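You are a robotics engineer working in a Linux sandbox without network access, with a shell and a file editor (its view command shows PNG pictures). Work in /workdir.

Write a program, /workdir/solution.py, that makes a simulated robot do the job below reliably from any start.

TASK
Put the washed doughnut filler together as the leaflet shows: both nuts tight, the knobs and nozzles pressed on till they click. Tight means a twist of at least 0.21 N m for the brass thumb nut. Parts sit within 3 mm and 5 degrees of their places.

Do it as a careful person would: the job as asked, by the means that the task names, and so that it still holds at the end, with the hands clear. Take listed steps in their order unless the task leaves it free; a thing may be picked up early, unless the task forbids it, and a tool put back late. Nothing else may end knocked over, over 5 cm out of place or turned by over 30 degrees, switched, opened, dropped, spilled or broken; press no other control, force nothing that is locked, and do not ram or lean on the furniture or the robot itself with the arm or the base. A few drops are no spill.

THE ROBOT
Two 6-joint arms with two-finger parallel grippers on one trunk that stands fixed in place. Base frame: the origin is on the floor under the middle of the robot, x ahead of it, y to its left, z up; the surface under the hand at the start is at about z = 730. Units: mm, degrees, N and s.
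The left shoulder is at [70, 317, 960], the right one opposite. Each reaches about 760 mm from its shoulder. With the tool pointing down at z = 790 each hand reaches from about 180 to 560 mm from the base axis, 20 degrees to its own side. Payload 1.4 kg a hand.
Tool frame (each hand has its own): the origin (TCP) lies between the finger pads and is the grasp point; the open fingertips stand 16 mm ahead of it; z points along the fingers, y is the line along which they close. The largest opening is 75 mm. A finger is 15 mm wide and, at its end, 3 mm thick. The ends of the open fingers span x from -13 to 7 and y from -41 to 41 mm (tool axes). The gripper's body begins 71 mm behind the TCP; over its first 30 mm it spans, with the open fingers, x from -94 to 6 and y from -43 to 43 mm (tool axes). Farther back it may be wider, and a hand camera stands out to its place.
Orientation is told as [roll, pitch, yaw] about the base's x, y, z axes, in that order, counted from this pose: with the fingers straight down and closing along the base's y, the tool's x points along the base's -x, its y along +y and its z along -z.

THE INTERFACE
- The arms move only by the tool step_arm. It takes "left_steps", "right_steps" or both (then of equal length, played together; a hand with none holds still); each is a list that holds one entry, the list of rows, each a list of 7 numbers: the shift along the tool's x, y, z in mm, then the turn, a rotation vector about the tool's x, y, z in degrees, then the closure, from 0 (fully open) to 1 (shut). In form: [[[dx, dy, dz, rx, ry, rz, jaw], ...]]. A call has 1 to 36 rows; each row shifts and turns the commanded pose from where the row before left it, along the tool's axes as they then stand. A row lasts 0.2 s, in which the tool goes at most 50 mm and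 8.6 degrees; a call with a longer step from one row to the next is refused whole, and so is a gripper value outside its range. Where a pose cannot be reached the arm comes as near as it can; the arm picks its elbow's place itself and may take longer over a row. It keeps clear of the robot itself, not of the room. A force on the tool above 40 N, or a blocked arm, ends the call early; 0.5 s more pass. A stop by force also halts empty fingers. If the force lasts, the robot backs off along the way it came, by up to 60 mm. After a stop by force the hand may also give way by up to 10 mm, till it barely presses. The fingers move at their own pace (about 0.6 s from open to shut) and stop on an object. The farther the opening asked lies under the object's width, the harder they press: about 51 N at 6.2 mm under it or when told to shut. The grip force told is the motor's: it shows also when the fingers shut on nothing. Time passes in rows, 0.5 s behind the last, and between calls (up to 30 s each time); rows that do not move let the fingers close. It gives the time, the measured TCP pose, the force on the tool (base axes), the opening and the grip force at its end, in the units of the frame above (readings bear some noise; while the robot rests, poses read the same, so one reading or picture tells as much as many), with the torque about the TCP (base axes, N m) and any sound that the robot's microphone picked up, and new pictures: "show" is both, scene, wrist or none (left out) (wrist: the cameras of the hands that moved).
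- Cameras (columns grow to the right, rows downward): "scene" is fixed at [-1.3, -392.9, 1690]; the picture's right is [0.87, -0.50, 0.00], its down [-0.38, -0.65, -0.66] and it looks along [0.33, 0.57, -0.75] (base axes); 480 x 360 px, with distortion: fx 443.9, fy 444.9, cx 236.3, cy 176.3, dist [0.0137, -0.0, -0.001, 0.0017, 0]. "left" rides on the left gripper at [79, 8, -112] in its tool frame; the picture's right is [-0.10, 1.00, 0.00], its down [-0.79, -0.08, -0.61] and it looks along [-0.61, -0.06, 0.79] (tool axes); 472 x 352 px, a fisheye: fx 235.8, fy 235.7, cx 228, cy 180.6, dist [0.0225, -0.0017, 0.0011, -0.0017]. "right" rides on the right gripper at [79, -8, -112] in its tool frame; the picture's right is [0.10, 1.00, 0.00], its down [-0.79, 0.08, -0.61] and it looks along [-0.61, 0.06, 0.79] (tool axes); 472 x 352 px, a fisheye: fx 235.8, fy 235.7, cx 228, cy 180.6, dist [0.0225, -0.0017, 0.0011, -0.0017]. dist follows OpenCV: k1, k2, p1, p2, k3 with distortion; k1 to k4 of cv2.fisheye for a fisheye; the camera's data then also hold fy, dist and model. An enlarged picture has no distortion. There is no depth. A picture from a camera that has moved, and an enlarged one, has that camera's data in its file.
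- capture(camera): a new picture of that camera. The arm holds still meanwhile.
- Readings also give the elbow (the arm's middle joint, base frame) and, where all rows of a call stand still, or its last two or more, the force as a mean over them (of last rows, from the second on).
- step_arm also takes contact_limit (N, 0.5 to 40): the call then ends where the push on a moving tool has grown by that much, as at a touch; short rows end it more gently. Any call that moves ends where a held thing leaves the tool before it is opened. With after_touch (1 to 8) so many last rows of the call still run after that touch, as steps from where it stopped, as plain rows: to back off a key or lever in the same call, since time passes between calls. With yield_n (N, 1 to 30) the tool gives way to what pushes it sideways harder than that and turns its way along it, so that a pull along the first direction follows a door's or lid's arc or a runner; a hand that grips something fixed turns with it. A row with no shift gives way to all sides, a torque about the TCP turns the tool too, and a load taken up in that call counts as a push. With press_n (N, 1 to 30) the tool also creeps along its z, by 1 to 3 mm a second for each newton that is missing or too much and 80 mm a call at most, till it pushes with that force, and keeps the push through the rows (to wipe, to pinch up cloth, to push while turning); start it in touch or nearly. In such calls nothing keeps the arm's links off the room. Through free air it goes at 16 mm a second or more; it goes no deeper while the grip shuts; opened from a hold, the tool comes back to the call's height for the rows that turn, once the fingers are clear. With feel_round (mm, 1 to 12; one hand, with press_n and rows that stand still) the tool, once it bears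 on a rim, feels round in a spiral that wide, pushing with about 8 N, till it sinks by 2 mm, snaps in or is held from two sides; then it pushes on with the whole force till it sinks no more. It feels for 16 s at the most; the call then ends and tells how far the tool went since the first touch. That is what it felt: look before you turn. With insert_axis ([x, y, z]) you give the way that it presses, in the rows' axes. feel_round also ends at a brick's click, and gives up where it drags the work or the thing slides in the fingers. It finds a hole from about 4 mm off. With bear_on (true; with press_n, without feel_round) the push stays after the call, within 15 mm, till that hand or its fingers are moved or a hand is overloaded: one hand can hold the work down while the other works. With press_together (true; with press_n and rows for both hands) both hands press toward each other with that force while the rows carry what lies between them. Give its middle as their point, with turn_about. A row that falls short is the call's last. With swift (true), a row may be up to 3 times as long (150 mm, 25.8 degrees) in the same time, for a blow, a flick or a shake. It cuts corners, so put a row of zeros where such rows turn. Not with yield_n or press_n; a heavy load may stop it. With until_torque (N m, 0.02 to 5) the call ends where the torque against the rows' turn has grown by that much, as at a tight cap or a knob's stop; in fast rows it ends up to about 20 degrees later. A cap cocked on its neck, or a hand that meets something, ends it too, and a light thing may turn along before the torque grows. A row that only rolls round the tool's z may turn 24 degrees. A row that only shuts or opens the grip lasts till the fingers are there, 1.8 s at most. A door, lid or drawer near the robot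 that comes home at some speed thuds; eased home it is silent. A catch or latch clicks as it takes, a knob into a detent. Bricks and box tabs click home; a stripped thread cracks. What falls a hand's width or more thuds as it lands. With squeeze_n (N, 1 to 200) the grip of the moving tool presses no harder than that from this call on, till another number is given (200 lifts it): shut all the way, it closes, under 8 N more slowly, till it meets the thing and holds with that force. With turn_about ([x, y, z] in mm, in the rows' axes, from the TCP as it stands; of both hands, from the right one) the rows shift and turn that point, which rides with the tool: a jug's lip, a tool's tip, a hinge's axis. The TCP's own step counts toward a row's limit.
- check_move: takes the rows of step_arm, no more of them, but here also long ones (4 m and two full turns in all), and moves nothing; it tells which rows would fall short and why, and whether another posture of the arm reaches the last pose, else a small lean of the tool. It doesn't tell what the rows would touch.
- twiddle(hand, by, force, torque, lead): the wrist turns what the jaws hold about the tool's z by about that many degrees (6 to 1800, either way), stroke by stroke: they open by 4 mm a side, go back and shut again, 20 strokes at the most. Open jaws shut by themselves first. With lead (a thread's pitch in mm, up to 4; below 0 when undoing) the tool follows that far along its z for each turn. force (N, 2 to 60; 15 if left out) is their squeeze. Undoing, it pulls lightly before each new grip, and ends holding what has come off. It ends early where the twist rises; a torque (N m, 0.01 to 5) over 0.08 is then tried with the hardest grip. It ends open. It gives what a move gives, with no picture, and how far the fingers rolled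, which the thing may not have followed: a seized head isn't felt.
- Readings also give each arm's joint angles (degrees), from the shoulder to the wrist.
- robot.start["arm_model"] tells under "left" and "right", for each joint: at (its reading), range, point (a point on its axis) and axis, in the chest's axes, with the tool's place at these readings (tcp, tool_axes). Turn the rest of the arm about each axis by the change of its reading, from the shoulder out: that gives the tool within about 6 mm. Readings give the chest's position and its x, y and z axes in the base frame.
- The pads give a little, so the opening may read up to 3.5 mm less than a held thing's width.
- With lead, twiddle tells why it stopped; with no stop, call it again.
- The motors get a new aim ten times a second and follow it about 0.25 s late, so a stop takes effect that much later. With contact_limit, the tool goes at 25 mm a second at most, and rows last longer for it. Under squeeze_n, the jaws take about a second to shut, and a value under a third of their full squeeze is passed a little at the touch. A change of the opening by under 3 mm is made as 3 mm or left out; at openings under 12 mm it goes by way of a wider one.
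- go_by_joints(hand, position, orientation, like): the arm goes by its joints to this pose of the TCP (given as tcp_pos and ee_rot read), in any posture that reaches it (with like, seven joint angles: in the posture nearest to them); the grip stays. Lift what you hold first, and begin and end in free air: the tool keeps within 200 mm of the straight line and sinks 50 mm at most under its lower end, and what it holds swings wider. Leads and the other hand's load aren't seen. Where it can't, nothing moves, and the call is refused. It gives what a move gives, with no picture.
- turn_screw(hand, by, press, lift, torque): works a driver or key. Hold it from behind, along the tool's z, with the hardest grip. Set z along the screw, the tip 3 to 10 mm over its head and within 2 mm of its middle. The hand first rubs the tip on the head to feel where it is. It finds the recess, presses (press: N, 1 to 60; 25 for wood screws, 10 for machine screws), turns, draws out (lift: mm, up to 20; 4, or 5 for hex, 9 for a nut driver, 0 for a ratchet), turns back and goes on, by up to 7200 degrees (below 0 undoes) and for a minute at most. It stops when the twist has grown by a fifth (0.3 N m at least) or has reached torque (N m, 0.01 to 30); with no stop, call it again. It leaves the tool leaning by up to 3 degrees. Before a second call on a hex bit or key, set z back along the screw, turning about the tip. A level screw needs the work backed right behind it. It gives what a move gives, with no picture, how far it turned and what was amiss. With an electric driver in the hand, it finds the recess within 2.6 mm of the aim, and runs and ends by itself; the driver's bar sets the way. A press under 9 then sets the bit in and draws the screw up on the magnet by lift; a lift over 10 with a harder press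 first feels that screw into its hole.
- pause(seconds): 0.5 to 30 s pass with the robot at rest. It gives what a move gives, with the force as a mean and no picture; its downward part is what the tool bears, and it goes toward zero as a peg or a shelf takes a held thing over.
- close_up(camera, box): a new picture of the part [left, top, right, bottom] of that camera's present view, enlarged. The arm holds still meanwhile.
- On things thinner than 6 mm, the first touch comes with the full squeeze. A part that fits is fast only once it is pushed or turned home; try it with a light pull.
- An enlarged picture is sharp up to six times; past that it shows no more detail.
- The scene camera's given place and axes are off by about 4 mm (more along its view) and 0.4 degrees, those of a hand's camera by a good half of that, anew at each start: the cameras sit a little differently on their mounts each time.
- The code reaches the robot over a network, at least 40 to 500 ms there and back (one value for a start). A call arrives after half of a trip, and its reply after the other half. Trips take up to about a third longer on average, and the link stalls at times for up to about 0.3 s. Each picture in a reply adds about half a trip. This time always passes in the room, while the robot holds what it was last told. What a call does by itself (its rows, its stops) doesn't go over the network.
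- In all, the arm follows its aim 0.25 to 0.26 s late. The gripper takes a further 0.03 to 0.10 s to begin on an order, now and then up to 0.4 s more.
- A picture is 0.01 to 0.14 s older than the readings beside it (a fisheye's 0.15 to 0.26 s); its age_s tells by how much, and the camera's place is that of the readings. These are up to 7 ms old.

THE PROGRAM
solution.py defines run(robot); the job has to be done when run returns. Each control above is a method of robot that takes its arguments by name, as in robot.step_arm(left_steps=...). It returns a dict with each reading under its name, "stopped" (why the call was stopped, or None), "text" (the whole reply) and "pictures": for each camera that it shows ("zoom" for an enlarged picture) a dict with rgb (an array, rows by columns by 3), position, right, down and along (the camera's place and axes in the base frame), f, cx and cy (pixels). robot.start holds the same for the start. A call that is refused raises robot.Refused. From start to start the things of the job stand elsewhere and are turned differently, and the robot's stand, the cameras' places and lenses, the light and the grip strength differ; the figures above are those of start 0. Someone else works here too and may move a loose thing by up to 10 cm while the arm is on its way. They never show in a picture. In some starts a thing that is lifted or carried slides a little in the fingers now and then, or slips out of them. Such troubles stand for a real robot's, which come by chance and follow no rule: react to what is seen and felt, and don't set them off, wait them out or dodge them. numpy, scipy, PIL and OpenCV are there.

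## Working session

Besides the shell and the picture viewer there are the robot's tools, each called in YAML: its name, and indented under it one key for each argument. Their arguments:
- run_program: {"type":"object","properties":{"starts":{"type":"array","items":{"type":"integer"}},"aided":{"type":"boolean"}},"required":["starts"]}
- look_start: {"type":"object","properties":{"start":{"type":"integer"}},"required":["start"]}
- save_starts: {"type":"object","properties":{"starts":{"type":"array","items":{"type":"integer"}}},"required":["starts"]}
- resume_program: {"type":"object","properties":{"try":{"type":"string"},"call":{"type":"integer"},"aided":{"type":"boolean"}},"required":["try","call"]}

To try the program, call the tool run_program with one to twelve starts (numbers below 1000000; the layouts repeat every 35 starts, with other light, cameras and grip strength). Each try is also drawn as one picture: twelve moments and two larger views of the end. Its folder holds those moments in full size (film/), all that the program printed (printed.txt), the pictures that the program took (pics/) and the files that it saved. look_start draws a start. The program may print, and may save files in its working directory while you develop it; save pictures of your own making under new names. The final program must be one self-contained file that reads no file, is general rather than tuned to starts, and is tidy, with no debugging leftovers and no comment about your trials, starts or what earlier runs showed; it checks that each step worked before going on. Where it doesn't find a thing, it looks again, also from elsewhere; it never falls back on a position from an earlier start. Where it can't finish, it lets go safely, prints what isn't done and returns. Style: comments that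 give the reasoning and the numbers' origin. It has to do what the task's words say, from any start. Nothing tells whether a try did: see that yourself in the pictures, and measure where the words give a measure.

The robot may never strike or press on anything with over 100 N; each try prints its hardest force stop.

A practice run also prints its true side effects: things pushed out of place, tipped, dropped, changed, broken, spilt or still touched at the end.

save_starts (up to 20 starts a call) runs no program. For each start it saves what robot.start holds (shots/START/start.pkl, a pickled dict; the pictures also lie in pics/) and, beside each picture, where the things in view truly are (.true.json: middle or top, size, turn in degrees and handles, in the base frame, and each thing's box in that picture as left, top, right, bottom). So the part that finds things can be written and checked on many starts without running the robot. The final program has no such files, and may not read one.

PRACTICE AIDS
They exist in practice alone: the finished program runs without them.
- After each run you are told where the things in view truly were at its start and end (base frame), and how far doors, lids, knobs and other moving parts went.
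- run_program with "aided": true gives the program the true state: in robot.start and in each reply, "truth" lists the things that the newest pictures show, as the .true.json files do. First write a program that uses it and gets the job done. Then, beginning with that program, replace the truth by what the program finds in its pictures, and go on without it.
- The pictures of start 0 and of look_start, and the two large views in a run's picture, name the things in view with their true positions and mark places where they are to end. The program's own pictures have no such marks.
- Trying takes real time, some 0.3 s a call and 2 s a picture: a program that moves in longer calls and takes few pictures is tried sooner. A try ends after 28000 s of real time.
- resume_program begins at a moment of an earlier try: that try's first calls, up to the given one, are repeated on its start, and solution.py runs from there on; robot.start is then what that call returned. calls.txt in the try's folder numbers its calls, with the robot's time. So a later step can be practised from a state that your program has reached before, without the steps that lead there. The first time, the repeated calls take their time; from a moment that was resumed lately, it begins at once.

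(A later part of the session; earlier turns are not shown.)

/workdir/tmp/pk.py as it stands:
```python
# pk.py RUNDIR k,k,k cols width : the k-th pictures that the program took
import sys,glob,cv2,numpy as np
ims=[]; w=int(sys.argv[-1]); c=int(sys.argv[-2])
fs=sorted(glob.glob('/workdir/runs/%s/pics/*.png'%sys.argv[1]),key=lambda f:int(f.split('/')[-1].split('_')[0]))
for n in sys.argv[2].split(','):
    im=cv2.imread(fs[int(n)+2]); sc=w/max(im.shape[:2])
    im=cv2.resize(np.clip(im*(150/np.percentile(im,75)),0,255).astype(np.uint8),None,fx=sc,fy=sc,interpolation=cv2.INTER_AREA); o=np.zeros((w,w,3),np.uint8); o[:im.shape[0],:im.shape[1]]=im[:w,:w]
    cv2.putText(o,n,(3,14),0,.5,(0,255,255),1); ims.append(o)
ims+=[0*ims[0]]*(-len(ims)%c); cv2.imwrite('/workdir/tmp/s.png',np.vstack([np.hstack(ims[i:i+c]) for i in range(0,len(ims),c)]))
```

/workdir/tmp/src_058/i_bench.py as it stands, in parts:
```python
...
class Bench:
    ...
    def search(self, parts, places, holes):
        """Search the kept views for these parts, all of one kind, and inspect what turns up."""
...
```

View /workdir/tmp/s1.png

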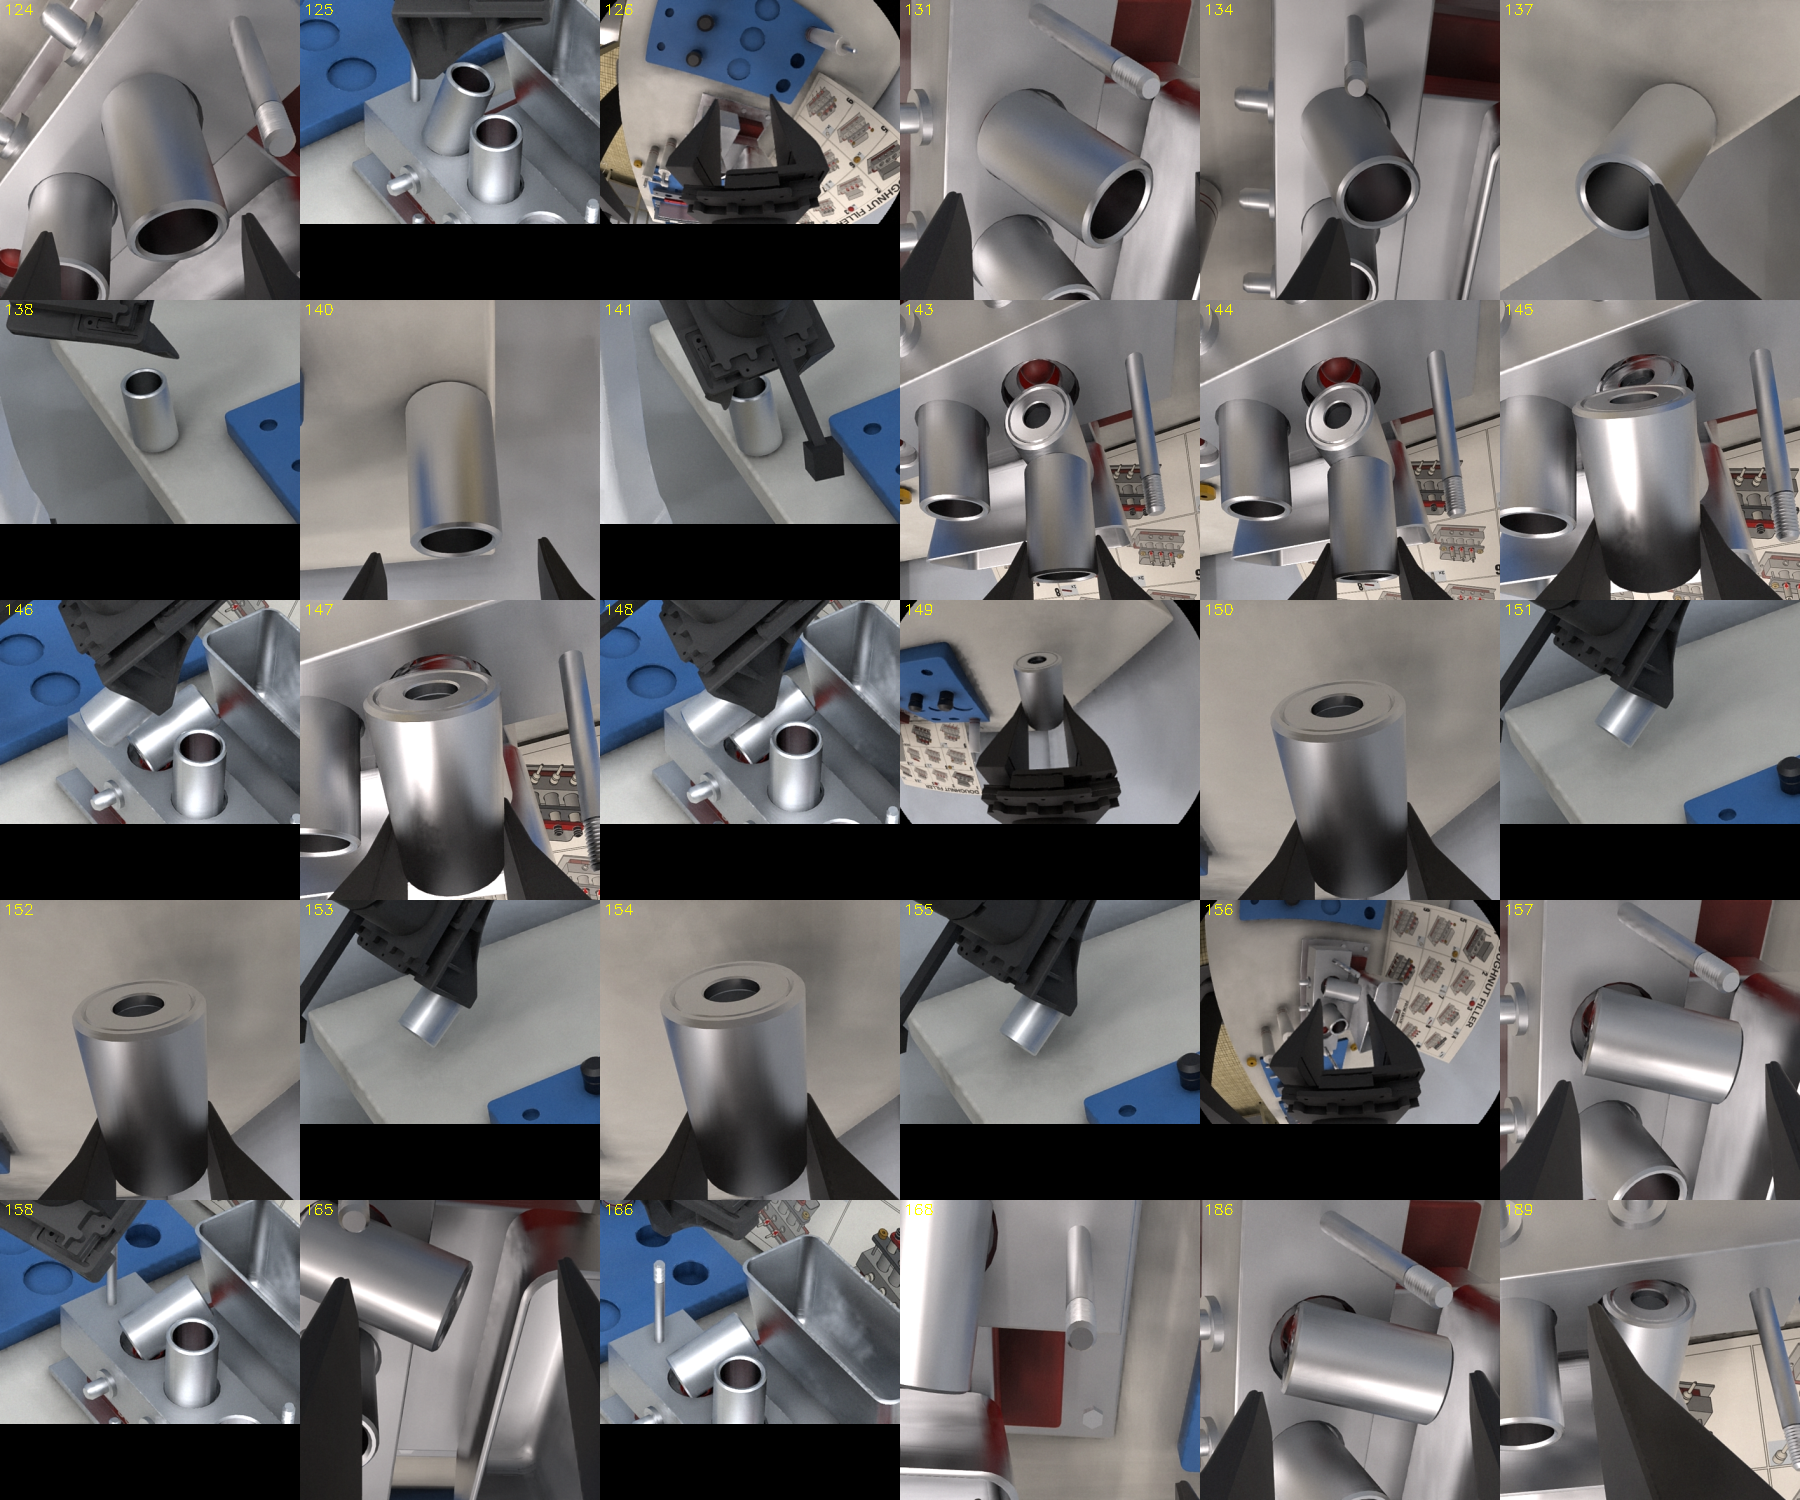

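View /workdir/tmp/s.png

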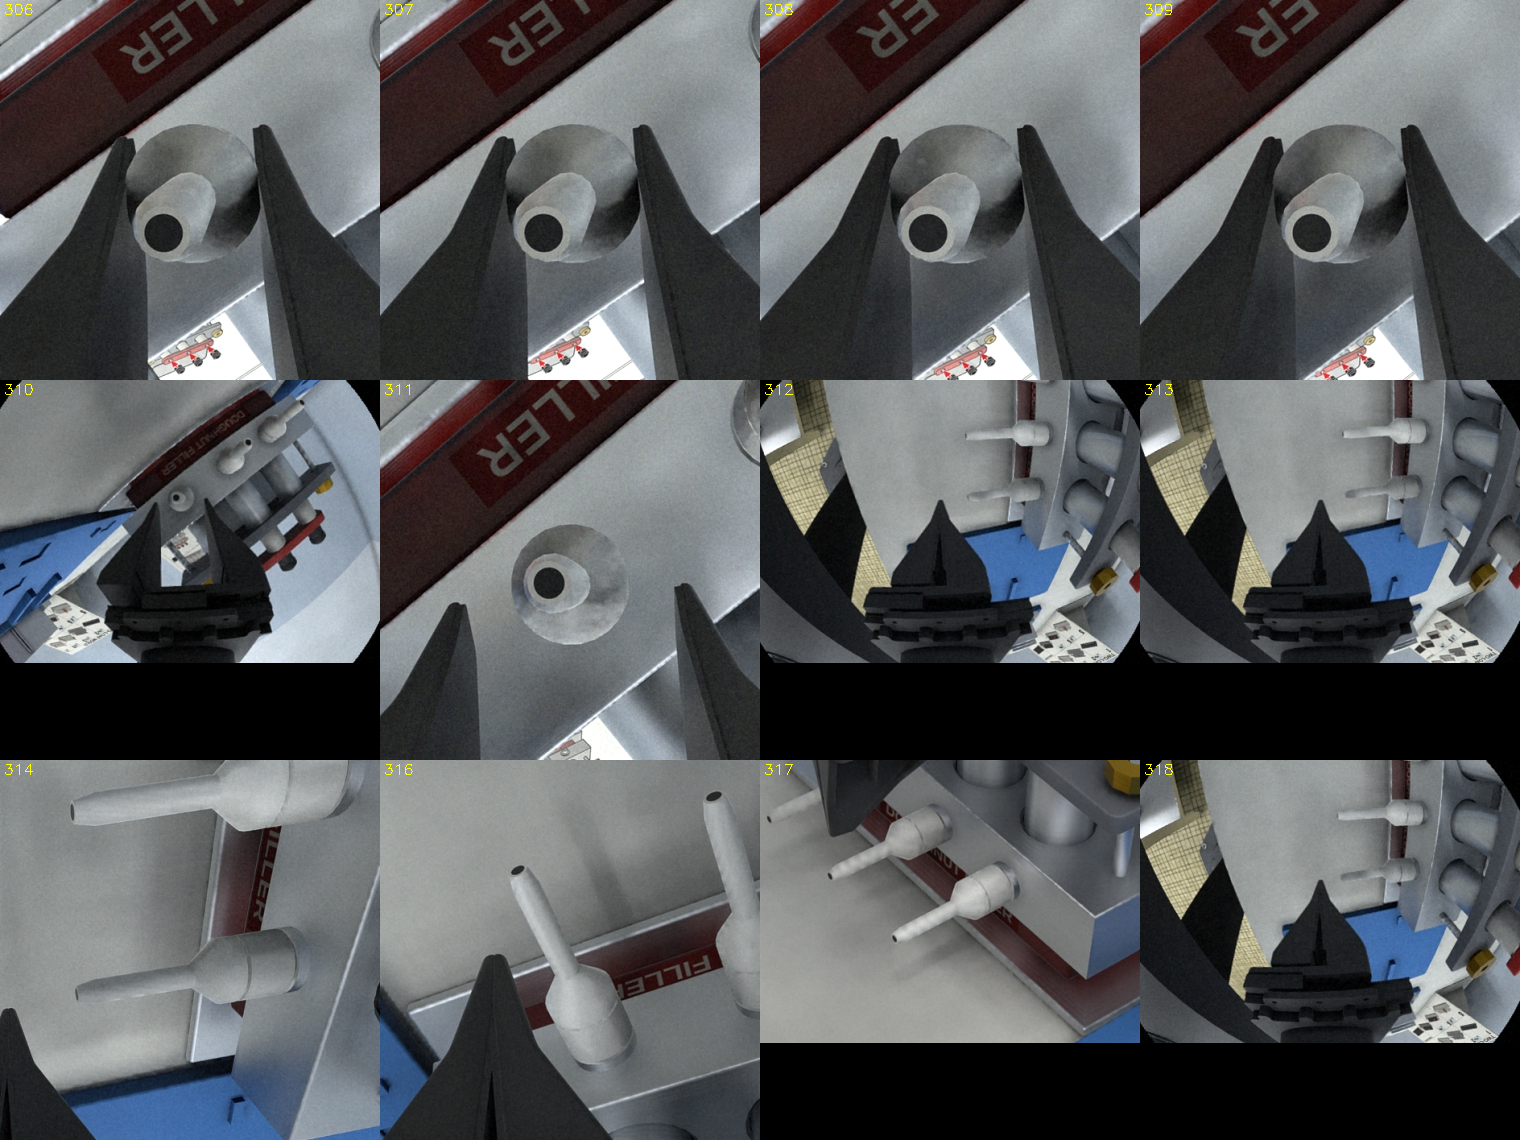

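```bash
cd /workdir && python tmp/pk.py 058_start411 113,114,116,117,118,119,120,121,122,123,124,125,132,133,135 5 360; cp tmp/s.png tmp/s1.png; python - <<'E'
import glob,cv2,numpy as np
fs=sorted(glob.glob('/workdir/runs/058_start409/pics/*.png'),key=lambda f:int(f.split('/')[-1].split('_')[0]))
ims=[cv2.resize(cv2.imread(fs[k+2])[40:180,230:400],None,fx=4,fy=4,interpolation=cv2.INTER_CUBIC) for k in (312,313,318)]
cv2.imwrite('/workdir/tmp/s.png',cv2.convertScaleAbs(np.hstack(ims),alpha=1.3))
E
```

```text
(no output)
```

View /workdir/tmp/s1.png

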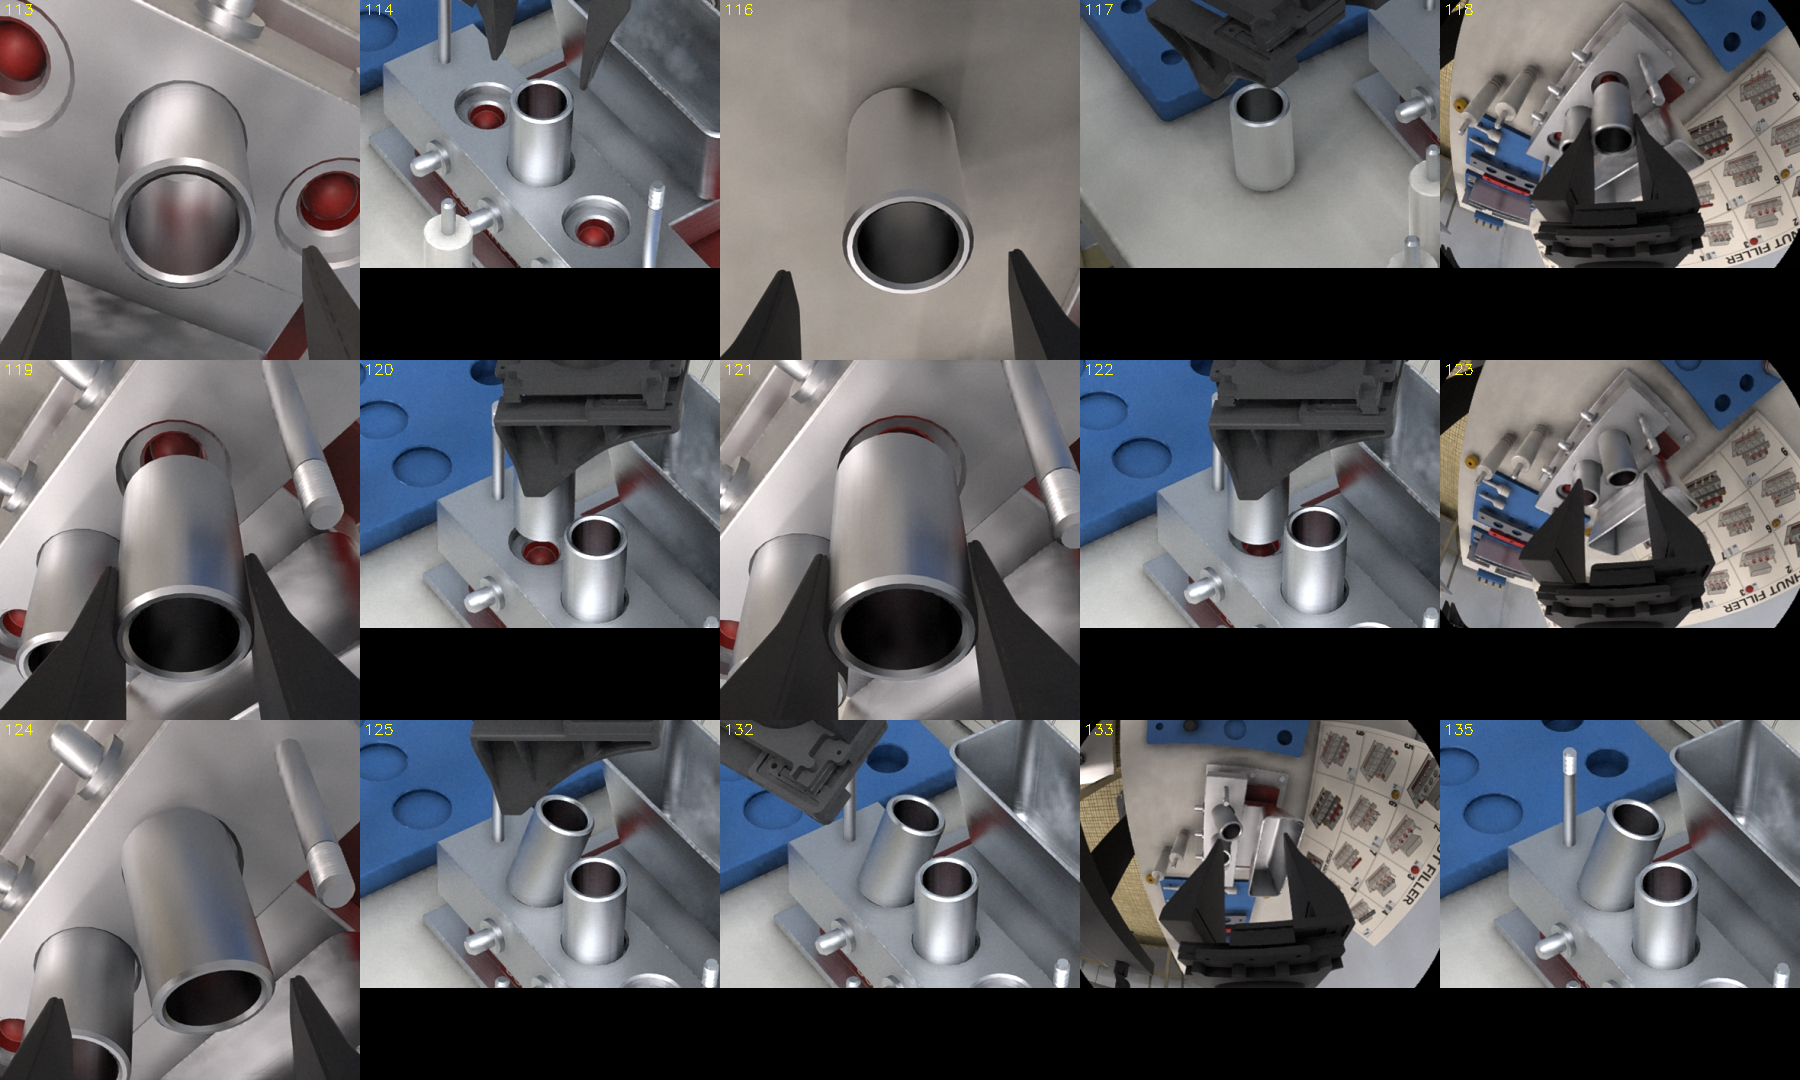

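View /workdir/tmp/s.png

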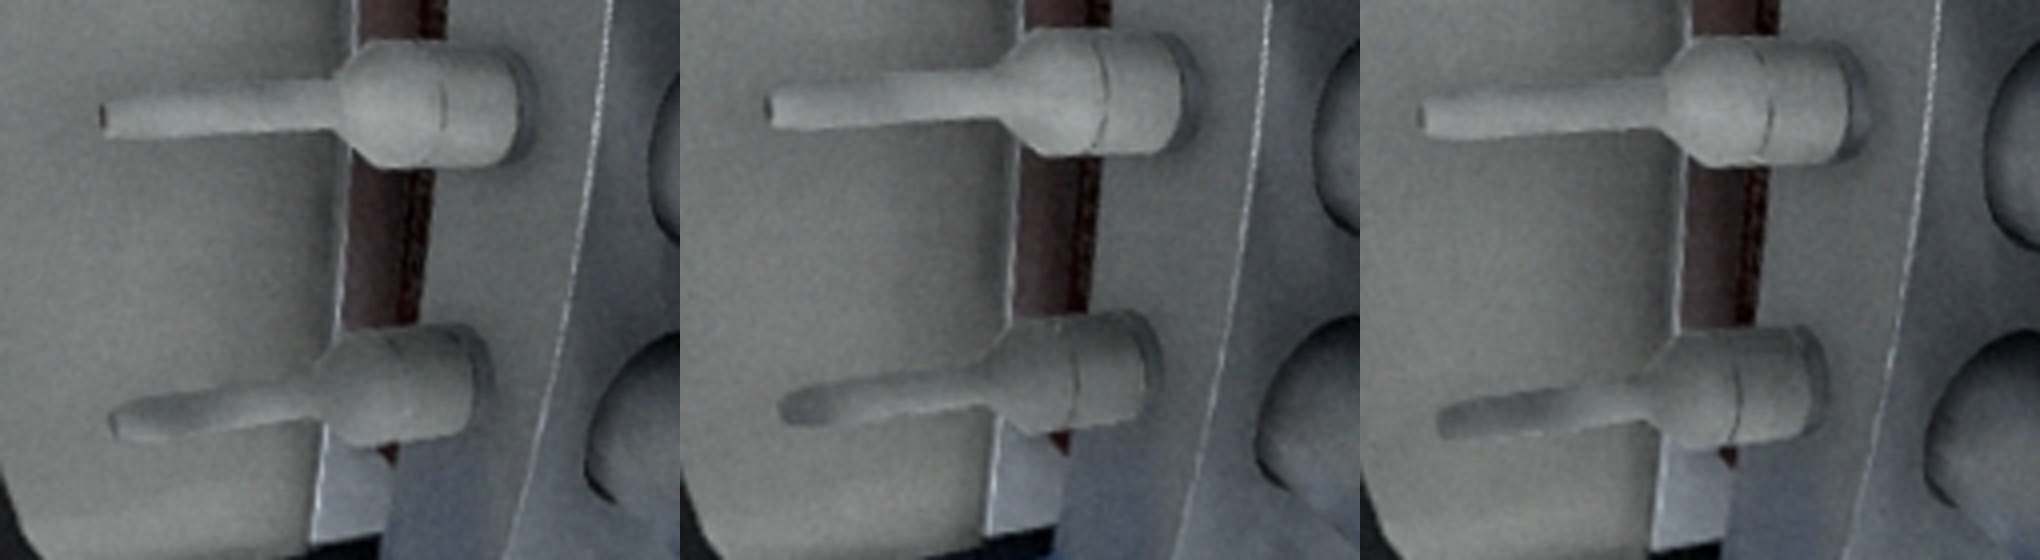

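```bash
cd /workdir && grep -l "fell short" runs/05[4-8]*/printed.txt runs/05[4-7]*/dev.log 2>/dev/null; python - <<'E'
import glob,os
s='418'
calls=[l.split() for l in open('/workdir/runs/058_start%s/calls.txt'%s) if l[0].isdigit()]
out=[];k=0
for c in calls:
    if c[3] in('capture','close_up'): k+=1
    out.append('%s:%.0f%s'%(c[0],float(c[1]),{'capture':'C%d'%k,'close_up':'Z%d'%k,'step_arm':'','go_by_joints':'J'}[c[3]]))
for i,o in enumerate(out):
    if o.endswith('J') and i>3: print(' '.join(out[i-9:i+4]))
E
python - <<'E'
import glob,re,numpy as np
H={}
for f in glob.glob('/workdir/runs/05[3-7]*/dev.log'):
    step=None; last=None; taps=[]
    for l in open(f):
        if 'STEP' in l: step=l.split()[-1]
        if ' slide ' in l: last=l
        elif last and ' call ' not in l:
            m=re.search(r'slide \S+ \[\s*(\S+)\s+(\S+)\s+([^\s\]]+)',last)
            if m: H.setdefault(step,[]).append(float(m.group(3)))
            last=None
for k,v in H.items(): print(k,len(v),np.round(np.percentile(v,[0,5,50,90,97,100]),1))
E
```

```text
runs/058_start418/printed.txt
runs/057_start400/dev.log
155:322 156:323 157:328 158:330 159:331C78 160:331Z79 161:333 162:341 163:342 164:343J 165:344 166:346 167:346J
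158:330 159:331C78 160:331Z79 161:333 162:341 163:342 164:343J 165:344 166:346 167:346J 168:348 169:349 170:350J
161:333 162:341 163:342 164:343J 165:344 166:346 167:346J 168:348 169:349 170:350J 171:352 172:354 173:354C80
barrel 104 [-2.2 -1.8 -0.6  0.3  1.2  3.2]
nozzle 80 [3.  3.5 4.6 6.  6.9 9.6]
ball 4 [-0.2 -0.2  0.4  1.   1.   1. ]
plate 28 [-1.5 -1.2 -0.4  0.1  0.3  0.5]
nut 66 [-3.5 -2.4  0.1  1.2  1.8  2.8]
piston 67 [-2.2 -0.6  0.6  1.7  3.  15.1]
bar 19 [-2.5 -2.1 -0.8 -0.1  0.   0.2]
knob 53 [-1.4 -0.3  1.6  2.6  3.5  3.9]
```

```bash
cd /workdir; cat src/k_job.py
```

```text
# ---------------------------------------------------------------------------------------------
# The job
# ---------------------------------------------------------------------------------------------
PITCH = 1.25          # of the studs' M8 thread
NUT_START = 150.8     # a nut's middle where its thread meets the stud's
NUT_TIGHT = 143.0     # and where it stands on the plate


def leaflet_seats():
    """The leaflet's steps, in its order. Heights are those of the parts' middles."""
    def row(kind, ys, z, *numbers):
        return [Seat(kind, shift((0, y, z)), *numbers) for y in ys]
    # The fingers do not fit into a valve seat, so a ball is let go at its mouth. A nozzle holds
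    # on by itself 5 mm before its click, which is as near as the hand may come to the plate.
    return (row(BALL, ROW, 56, 34, 0, 29) + row(BARREL, ROW, 97, 8, 5) + row(PLATE, [0], 129, 29, 6)
            + row(NUT, STUDS, NUT_START, 8, 3) + row(PISTON, ROW, 130.3, 64, 10) + row(BAR, [0], 172.2, 24, 6)
            + row(KNOB, ROW, 191, 11.5, 2)
            + [Seat(NOZZLE, shift((-71.5, y, 50.6)) @ turn(Y, -90), 16.5, 6, 5) for y in ROW])


class Job(Hands):
    def __init__(self, robot):
        super().__init__(robot)
        self.seats = leaflet_seats()
        self.nuts = [seat for seat in self.seats if seat.kind is NUT]

    def prepare(self, whim):
        """Find the filler, its trays and its parts. A part that is missed is looked for again in its turn."""
        self.left.relax()
        self.right.relax()
        if self.leaflet not in self.scene.things:
            self.find_fixtures()
            self.left.park()    # out of the watcher's way, whose place is told from the filler and the trays
            self.look(self.watcher, apply(self.body.pose, 190 * circle(8) + 50 * Z))
        for _ in range(2):
            if any(self.lost(kind) for kind in KINDS):
                self.find_parts(KINDS)

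    # ----- Choosing what to take, and how
    def loose(self, kind):
        placed = [seat.part for seat in self.seats]
        return [part for part in self.parts if part.kind is kind and part in self.scene.things and part not in placed]

    def resting_places(self, part, shunned=None):
        """The empty holders, and the clearest spots of the bench with each way the part can lie."""
        kind, to_body = part.kind, inverse(self.body.pose)
        solids = self.scene.solids([part]) + STAND.solids
        raised = [solid for solid in solids if place_of(solid[0])[2] > BENCH]
        rests = []    # pose, depth and cost
        if kind in (NOZZLE, PISTON) and not shunned:
            rests = [(pose, 14 * (kind is PISTON), 0) for pose in self.holders(kind)]
        places = apply(self.body.pose, lattice(range(-130, 260, 15), range(-420, 440, 15), [0]))
        if shunned:
            places = places[norm(places - place_of(shunned.pose)) > 190]
        room = gap(raised, places + 10 * Z, 150) - np.abs(norm((places - self.left.shoulder)[:, :2]) - 340) / 3
        for i in peaks(room + 30, places, 4, 100):
            for rest in kind.rests:
                lies = kind.is_round and abs(rest[2, 2]) < 0.5    # and so it may roll
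                for yaw in range(0, 360, 30) if lies else [0] if kind.is_round else range(0, 180, 30):
                    pose = shift(places[i] + kind.height(rest) * Z) @ turn(Z, yaw) @ rest
                    if gap(raised, apply(pose, kind.shape.hull)).min() > 12:
                        rests.append((pose, 0, 1 + 2 * lies))
        return [Seat(kind, shift(place_of(local)), depth, 3 * (depth > 0), 0, shift(-place_of(local)) @ local, cost)
                for local, depth, cost in ((to_body @ pose, depth, cost) for pose, depth, cost in rests)]

    def taking(self, arm, part, pose=None, without=(), limit=np.inf):
        """What it costs to take a part with each of its grasps that costs under a limit, and the tool poses."""
        grasps = grasps_of(part.kind)
        extra, solids = np.array([grasp.cost for grasp in grasps]), self.scene.solids([part, *without])
        poses = (part.pose if pose is None else pose) @ part.kind.spins
        costs, tools = efforts(arm, poses, grasps, part.kind.lift, solids, extra < limit)
        return costs + extra, tools

    def plan(self, parts, seat, whim, shunned=None):
        """The cheapest first move of one of these parts to the seat: (arm, part, grasp, tool, where to).

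        Without a seat, the part is to be put down away from the shunned one. A whim adds chance
        to the costs, so that a step that went wrong is tried another way.
        """
        grasps, plans = grasps_of(parts[0].kind), [(np.inf,)]
        extra = np.array([grasp.cost for grasp in grasps])
        seating = self.seat_efforts(self.left, parts[0], seat, grasps)[0] if seat else 0 * extra
        if not np.isfinite(seating).any():
            return None
        usual = np.isfinite(seating) & (extra < extra[np.isfinite(seating)].min() + 3)    # for a second taking
        # The usual ways are tried first: (arm, by way of a resting place, dearest grasp, good enough).
        ways = ((self.left, False, 3, 8), (self.left, True, 3, 14), (self.left, False, 99, 14),
                (self.left, True, 99, 20), (self.right, True, 99, np.inf))
        for arm, staged, limit, enough in ways:
            for part in parts if seat or staged else []:
                taking, tools = self.taking(arm, part, limit=limit)
                taking += whim * (self.chance.random(len(grasps)) + self.chance.random())
                taking -= 20 * bool(seat and self.is_in(part, seat))    # it only needs pressing home
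                for place in self.resting_places(part, shunned) if staged and np.isfinite(taking).any() else [seat]:
                    first, then = taking + seating, 0
                    if place is not seat:
                        first = taking + self.seat_efforts(arm, part, place, grasps, np.isfinite(taking))[0]
                        wanted = usual & (first.min() + 2 + place.cost < min(plans)[0])
                        retaking = extra + self.seat_efforts(self.left, part, place, grasps, wanted)[0]
                        then = 2 + place.cost + (retaking + seating).min()
                    best = first.argmin()
                    plans.append((first[best] + then, len(plans), arm, part, grasps[best], tools[best], place))
            cost, *plan = min(plans)
            if cost < enough + 2 * whim:
                note("plan", plan[1].side, staged, cost, plan[2], plan[3].pose, self.above(plan[5], 0))
                return plan[1:]

    def detour(self, parts, seat, whim):
        """The first of up to four moves to the seat, for a part that has to be turned over by stages."""
        arm, grasps = self.left, grasps_of(seat.kind)
        extra = np.array([grasp.cost for grasp in grasps])
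        for part in parts:
            taking, tools = self.taking(arm, part)
            if not np.isfinite(taking).any():
                continue
            places = self.resting_places(part)
            putting = np.array([self.seat_efforts(arm, part, place, grasps)[0] for place in places])
            stop = np.array([2 + place.cost + whim * self.chance.random() for place in places])
            onward = seating = self.seat_efforts(arm, part, seat, grasps)[0]    # to the end, with each grasp
            for _ in range(3):
                by_way_of = putting + (stop + (putting + extra + onward).min(1))[:, None]
                onward = np.minimum(seating, by_way_of.min(0))
            place, best = np.unravel_index((taking + by_way_of).argmin(), by_way_of.shape)
            note("plan", "left", True, taking[best] + by_way_of[place, best], part, grasps[best].pose, "detour")
            if np.isfinite(taking[best] + by_way_of[place, best]):
                return arm, part, grasps[best], tools[best], places[place]

    def find_again(self, parts, holes=()):
        """Look afresh for parts that have gone astray: near where they were last, then all over the bench."""
        for part, middle in [(part, place_of(part.pose)) for part in parts if part.parent]:
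            if part not in self.scene.things:
                self.views = []
                self.find_parts([part.kind], middle, 140, holes)
        if any(part not in self.scene.things for part in parts):
            self.find_parts({part.kind for part in parts}, holes=holes)

    def take(self, arm, part, grasp, tool, seat=None):
        """Grip a part and lift it, unless it is in its seat already."""
        is_in = seat and self.is_in(part, seat)
        self.pick(arm, part, grasp, tool, SUNK if is_in else part.lie)
        if not is_in:    # less high under an overhang
            shares = np.linspace(0.2, 1, 5)
            lifted = shift(np.outer(shares, part.kind.lift)) @ arm.hand.pose
            room = arm.gaps(np.nan_to_num(arm.readings_for(lifted)), arm.opening, self.scene.solids([part]), True)
            arm.glide(lifted[np.argmax(room.min(1).clip(max=4) + shares)])

    def transfer(self, parts, seat, whim, shunned=None):
        """Bring one of these parts to a seat, or else aside, whatever has to be done first. Gives the part."""
        for _ in range(10):
            if any(part not in self.scene.things for part in parts):
                raise Mishap(f"a {parts[0].kind.name} is not to be seen")
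            plan = self.plan(parts, seat, whim, shunned)
            if not plan and seat and self.left.margin <= GRAZING:
                plan = self.detour(parts, seat, whim)
            if not plan:
                self.make_room(parts, whim, shunned)
                continue
            arm, part, grasp, tool, place = plan
            self.take(arm, part, grasp, tool, seat)
            self.put(arm, place)
            if place is not seat:
                self.look_over(part, LEVEL)
            if place is seat or not seat:
                return part
        raise Mishap(f"no {parts[0].kind.name} comes to lie as needed")

    # ----- Parts that the hand cannot get at
    def make_room(self, parts, whim, shunned):
        """Put aside one loose part that is in the way of these. If none is, push one of them into the open."""
        options = []
        for part in parts:
            others = [other for kind in KINDS for other in self.loose(kind) if other not in (part, shunned)]
            others = sorted((other for other in others if norm(place_of(other.pose) - place_of(part.pose)) < 260),
                            key=lambda other: -norm(place_of(other.pose) - place_of(part.pose)))
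            least = self.taking(self.left, part, without=others)[0].min()
            for other in others if np.isfinite(least) else []:   # leave as many as may stay
                rest = [one for one in others if one is not other]
                if self.taking(self.left, part, without=rest)[0].min() < least + 3:
                    others = rest
            if others and np.isfinite(least):
                options.append((len(others), len(options), others[-1], part))
        note("room", [(option[0], option[2]) for option in options])
        if options:
            self.transfer([min(options)[2]], None, whim, min(options)[3])
        elif self.left.margin > GRAZING:
            self.left.margin = self.right.margin = GRAZING
        else:
            self.sweep(parts[self.chance.integers(len(parts))])

    def pokes(self, part, way, poker, grasps):
        """What it costs to push a part this way with each grasp of a poker, and the tool poses."""
        kind, solids = poker.kind if poker else TIPS, self.scene.solids([part, poker])
        own, raised = part.shape.solids_at(part.pose), [solid for solid in solids if place_of(solid[0])[2] > BENCH]
        across, offsets = np.cross(Z, way), apply(part.pose, part.shape.hull) - place_of(part.pose)
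        # The poker stands 5 mm behind the part, with its foot 4.5 mm over the part's; off centre along a wall.
        behind = 5 + kind.size[0] / 2 - (offsets[np.abs(offsets @ across) < kind.size[0] / 2 + 8] @ way).min()
        feet = place_of(part.pose) - behind * way + (4.5 - part.kind.height(part.pose)) * Z
        stances = shift(feet + np.outer((0, 3, -3, 6, -6), across))[:, None] @ LEANS[:None if poker else 1]
        stances = stances @ shift(kind.size[2] / 2 * Z)
        hulls = apply(stances, kind.shape.hull)
        rooms = np.min([gap(own, hulls, 3), *(gap(raised, hulls + far * way, 3) for far in range(0, 41, 8))], (0, -1))
        stances = stances[rooms.argmax(0), range(rooms.shape[1])][rooms.max(0) > rooms.max() - 1]
        shut = [Grasp(grasp.pose, grasp.width, grasp.width) for grasp in grasps]
        costs, tools = efforts(self.left, (stances[:, None] @ kind.spins).reshape(-1, 4, 4), shut, 38 * way, solids,
                               rooms.max() > 0.5, 0, own)
        return costs + 3 - rooms.max(), tools

    def plan_push(self, part, poker=None, grasps=POKES, extra=0):
        """The best way to push a part into the open with a poker or the fingertips: (way, grasp, tool)."""
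        raised = [solid for solid in self.scene.solids([part, poker]) if place_of(solid[0])[2] > BENCH]
        hull, plans, pokes = apply(part.pose, part.shape.hull), [(np.inf,)], {}
        for far in range(30, 181, 25):
            for i, way in enumerate(circle(24)):
                track = hull + np.linspace(0, far, far // 8)[:, None, None] * way
                if np.isfinite(pokes.get(i, [0])[0]).any() and (gap(raised, track) > gap(raised, hull, 3) - 1).all():
                    then = self.taking(self.left, part, shift(far * way) @ part.pose, [poker], 3)[0].min()
                    if then + far / 25 < min(plans)[0]:
                        costs, tools = pokes[i] = pokes.get(i) or self.pokes(part, way, poker, grasps)
                        best = (costs + extra).argmin()
                        plans.append((then + far / 25 + (costs + extra)[best], len(plans), way, best, tools[best]))
            if min(plans)[0] < 6 + far / 15:
                break
        note("push", "piston" if poker else "tips", min(plans)[0], far, min(plans)[2:4])
        return min(plans)[2:] if np.isfinite(min(plans)[0]) else None

    def take_poker(self, part):
        """Take a piston as a longer finger, held so that it can push this part."""
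        arm, grasps = self.left, grasps_of(PISTON)
        options = [(*self.taking(arm, poker, limit=2), poker) for poker in self.loose(PISTON) if poker is not part]
        for costs, tools, poker in sorted(options, key=lambda option: option[0].min()):
            usable = np.flatnonzero(np.isfinite(costs))
            push = len(usable) and self.plan_push(part, poker, grasps[usable], costs[usable])
            if push:
                return self.take(arm, poker, grasps[usable[push[1]]], tools[usable[push[1]]])

    def sweep(self, part):
        """Push a part out of a nook with the fingertips or, where the hand has no room, with a piston."""
        arm = self.left
        for _ in range(12):
            push = self.plan_push(part, arm.load, [arm.held()] if arm.load else POKES)
            if not push:
                if arm.load:    # it is to be held another way
                    self.clear_hand(arm)
                    continue
                self.take_poker(part)
                if arm.load:
                    continue
                self.scene.lose(part)    # another look may tell otherwise
                raise Mishap(f"the {part.kind.name} lies where it cannot be got at")
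            way, _, tool = push
            lifts = shift(np.outer((25, 15, 8, 0), Z))
            if not arm.load:
                arm.grip(0, 20)
            arm.travel(arm.first_free(lifts @ tool))
            self.look(arm)
            arm.settle(tool, 1.5)
            # Round on round, the part would slip aside on a longer push. Going slowly lets no ball run on.
            arm.glide(shift(35 * way) @ tool, 2)
            self.scene.set_down(part, shift(30 * way) @ part.pose, part.lie)
            arm.glide(arm.first_free(lifts @ shift(26 * way) @ tool))
            with contextlib.suppress(Mishap):
                self.look_over(part, part.lie)
            self.find_again([part])
            if part not in self.scene.things or self.taking(arm, part, without=[arm.load], limit=3)[0].min() < 6:
                break
        self.clear_hand(arm)

    # ----- One step of the leaflet
    def fill(self, seat, whim):
        """One part of one step of the leaflet."""
        astray = [part for kind in KINDS for part in self.lost(kind) if part.parent or kind is seat.kind]
        # A part that has slipped at its seat may stick anywhere on its way in.
        self.find_again(astray, [self.above(seat, up) for up in np.arange(0, seat.depth + 1, 16) if seat.force])
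        if not self.loose(seat.kind):
            raise Mishap(f"no {seat.kind.name} is to be seen")
        there = [part for part in self.loose(seat.kind) if self.is_in(part, seat)]
        if there and seat.kind in (BALL, NOZZLE):    # left by an earlier try; these are not gripped again
            part = there[0]
            self.go_to_see((place_of(part.pose) + 8 * Z + 3 * circle(5), Z))
        else:
            part = self.transfer(there or self.loose(seat.kind), seat, whim)
        if part.kind is NOZZLE and seat.needs_click:
            self.confirm(self.left, part, SUNK)
            note("half on", self.offset(part, seat), self.skew(part, seat))
            if not self.is_in(part, seat):
                raise Mishap("the nozzle is not on its spigot")
            self.prod(self.left, part, seat)
            if not seat.needs_click:
                self.scene.set_down(part, self.above(seat, 0), SUNK)
        self.check(seat, part)

    def check(self, seat, part):
        """Look at a part that has just been put in its seat, and take it as done if it sits well."""
        arm, scene = self.left, self.scene
        if part.kind is BALL:   # it shows only as a red spot at the bottom of its seat
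            self.look(arm)
            top = place_of(part.pose) + 8 * Z + 3 * circle(8)
            redness = self.picture(arm, top).tint(top, RED).mean()
            note("ball", redness)
            if redness < 0.3:
                scene.lose(part)
                raise Mishap("the ball is not in its seat")
        else:
            if part.kind is BARREL:
                self.tell_ends(part, SUNK)
            else:
                self.confirm(arm, part, SUNK)
            note("placed", self.offset(part, seat), self.skew(part, seat))
            *off, height = self.offset(part, seat)
            # One look is good to 3 mm; a part that has missed its seat stands 8 mm high or more.
            if norm(off) > 4.5 or height > 5.5 or self.skew(part, seat) > 5:
                raise Mishap(f"the {part.kind.name} does not sit right")
            if seat.needs_click:
                raise Mishap(f"the {part.kind.name} has not clicked")
        scene.set_down(part, self.above(seat, 0), (0.4, 0.4, 0.4, 0.3, 0.3, 0.3))
        seat.part = part

    def clear_hand(self, arm, seat=None, whim=0):
        """Put down what the hand holds, drawing it out first if it is partly in the seat."""
        part = arm.load
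        if part and seat and norm(self.offset(part, seat)[:2]) < 15:
            outs = (np.array([16, 11, 6]) + seat.depth - self.offset(part, seat)[2]).clip(0)
            arm.glide(arm.first_free(shift(np.outer(outs, self.mouth(seat)[:3, 2])) @ arm.hand.pose))
        if part:
            part.grasp = arm.held()
            places = self.resting_places(part)
            for short in 0, 3, 7, 15:    # fingers that reach lower than the part have to let it go from above
                for place in places:
                    place.short, place.force = short, place.force * (not short)
                costs = [place.cost + self.seat_efforts(arm, part, place, [part.grasp])[0][0] for place in places]
                if np.isfinite(min(costs)):
                    break
            self.put(arm, places[np.argmin(costs + whim * self.chance.random(len(costs)))])

    # ----- The nuts
    def over_nut(self, seat, rolls, heights):
        """Tool poses in line with a nut's stud, rolled clockwise. The pads then span the nut's rim."""
        mouth = self.mouth(seat)
        facing = np.degrees(np.arctan2(*(place_of(mouth) - self.left.shoulder)[1::-1])) - turn_of(mouth)[2]
        return mouth @ shift(np.multiply.outer(np.add(heights, 12), Z)) @ turn(Z, facing - rolls) @ DOWN @ shift(2 * X)

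    def half_turns(self, seat, most, twist=None):
        """Turn a nut down by half turns: lightly, or with the hardest grip till it takes a twist."""
        arm, nut, rolls = self.left, seat.part, np.linspace(-90, 90, 19)
        arm.grip(42)
        arm.travel(self.over_nut(seat, -90, self.offset(nut, seat)[2] + 25))
        self.look(arm)
        self.look(arm, apply(nut.pose, nut.shape.hull))
        try:
            for count in range(most):
                height = self.offset(nut, seat)[2]
                if count:
                    arm.follow(arm.readings_for(self.over_nut(seat, rolls[::-1], height)), 100, swift=True)
                arm.settle(self.over_nut(seat, -90, height), 1.3, 2)
                arm.grip(0, 200 if twist else 12)
                if not 23 < arm.opening < 31:
                    raise Mishap("the fingers missed the nut")
                heights = np.maximum(height - (rolls + 90) / 360 * PITCH, NUT_TIGHT - NUT_START)
                aims = arm.readings_for(self.over_nut(seat, rolls, heights))
                aims += arm.sag() + arm.give(-1.5 * Z, place_of(nut.pose))    # a light push starts the thread
                if not twist:
                    arm.steer(aims, 100, swift=True, until_torque=0.25)
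                elif self.twist(aims, twist):
                    return
                self.scene.set_down(nut, self.above(seat, heights[-1]), (0.3, 0.3, 0.1, 0.3, 0.3, 0))
                arm.grip(42)
            if twist:
                raise Mishap("the nut does not get tight")
        finally:
            arm.back_off(42)

    def twist(self, aims, wanted):
        """Roll the gripped nut through these aims in small steps, till it takes the wanted twist."""
        arm, at, felt = self.left, 0.0, 0.0
        while at < len(aims) - 1:
            at = min(at + (1.2 if felt < 0.15 else 0.6), len(aims) - 1)    # 12 or 6 degrees
            arm.steer([np.array([np.interp(at, range(len(aims)), angles) for angles in aims.T])], 20)
            # The last joint's spring tells the twist, less 0.9 degrees of friction; so does its motor.
            felt = (STIFFNESS[5] * (arm.joints[5] - arm.aims[5] - 0.9) + arm.reply["left_wrist_torque"][2]) / 2
            note("twist", at, felt, arm.aims[5] - arm.joints[5], arm.reply["left_wrist_torque"][2], arm.opening)
            if felt > wanted:
                return True

    def steps(self):
        """The steps of the job in order, as (what it is, its seat, what to call with a whim)."""
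        yield "find the parts", None, self.prepare
        for seat in self.seats:
            yield f"put on a {seat.kind.name}", seat, functools.partial(self.fill, seat)
            if seat is self.nuts[-1]:
                # One nut alone would lever the plate up, so both are first run down to 1 mm over it.
                for nut in self.nuts:
                    yield "run a nut down", nut, lambda whim, nut=nut: self.half_turns(nut, round(
                        (self.offset(nut.part, nut)[2] + NUT_START - NUT_TIGHT - 1) / (PITCH / 2)))
                # 0.21 N m are asked; the grip turns over the nut's corners at about 0.5.
                for nut, twist in zip(self.nuts + self.nuts[:1], (0.2, 0.36, 0.36)):
                    yield "tighten a nut", nut, lambda whim, nut=nut, twist=twist: self.half_turns(nut, 14, twist)

    def persist(self, seat, action, tries=8):
        """Do a step, and again another way as long as it goes wrong."""
        for count in range(tries):
            try:
                for arm in self.left, self.right:
                    arm.margin = np.interp(count, (1, 4), (CLEAR, GRAZING))
                    self.clear_hand(arm, seat, count)
                return action(2.0 * min(count, 4))
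            except (Mishap, ValueError) as mishap:    # the latter comes of a fit or a pose that is degenerate
                note("MISHAP", mishap, traceback.format_exc() * isinstance(mishap, ValueError))
                if count == tries - 1:
                    raise Mishap(mishap) from None
                print(f"Trying again because {mishap}.")

    def withdraw(self):
        """Put down whatever is held, and take the hands out of the way."""
        for arm in self.left, self.right:
            with contextlib.suppress(Mishap):
                self.persist(None, lambda whim: arm.park(), 3)


def run(robot):
    job = Job(robot)
    steps = list(job.steps())
    try:
        while steps:
            job.persist(*steps[0][1:])
            steps.pop(0)
        print("The filler is put together.")
    except Mishap as mishap:
        print(f"Stopped because {mishap}. Not done: " + "; ".join(step[0] for step in steps))
    finally:
        job.withdraw()
```

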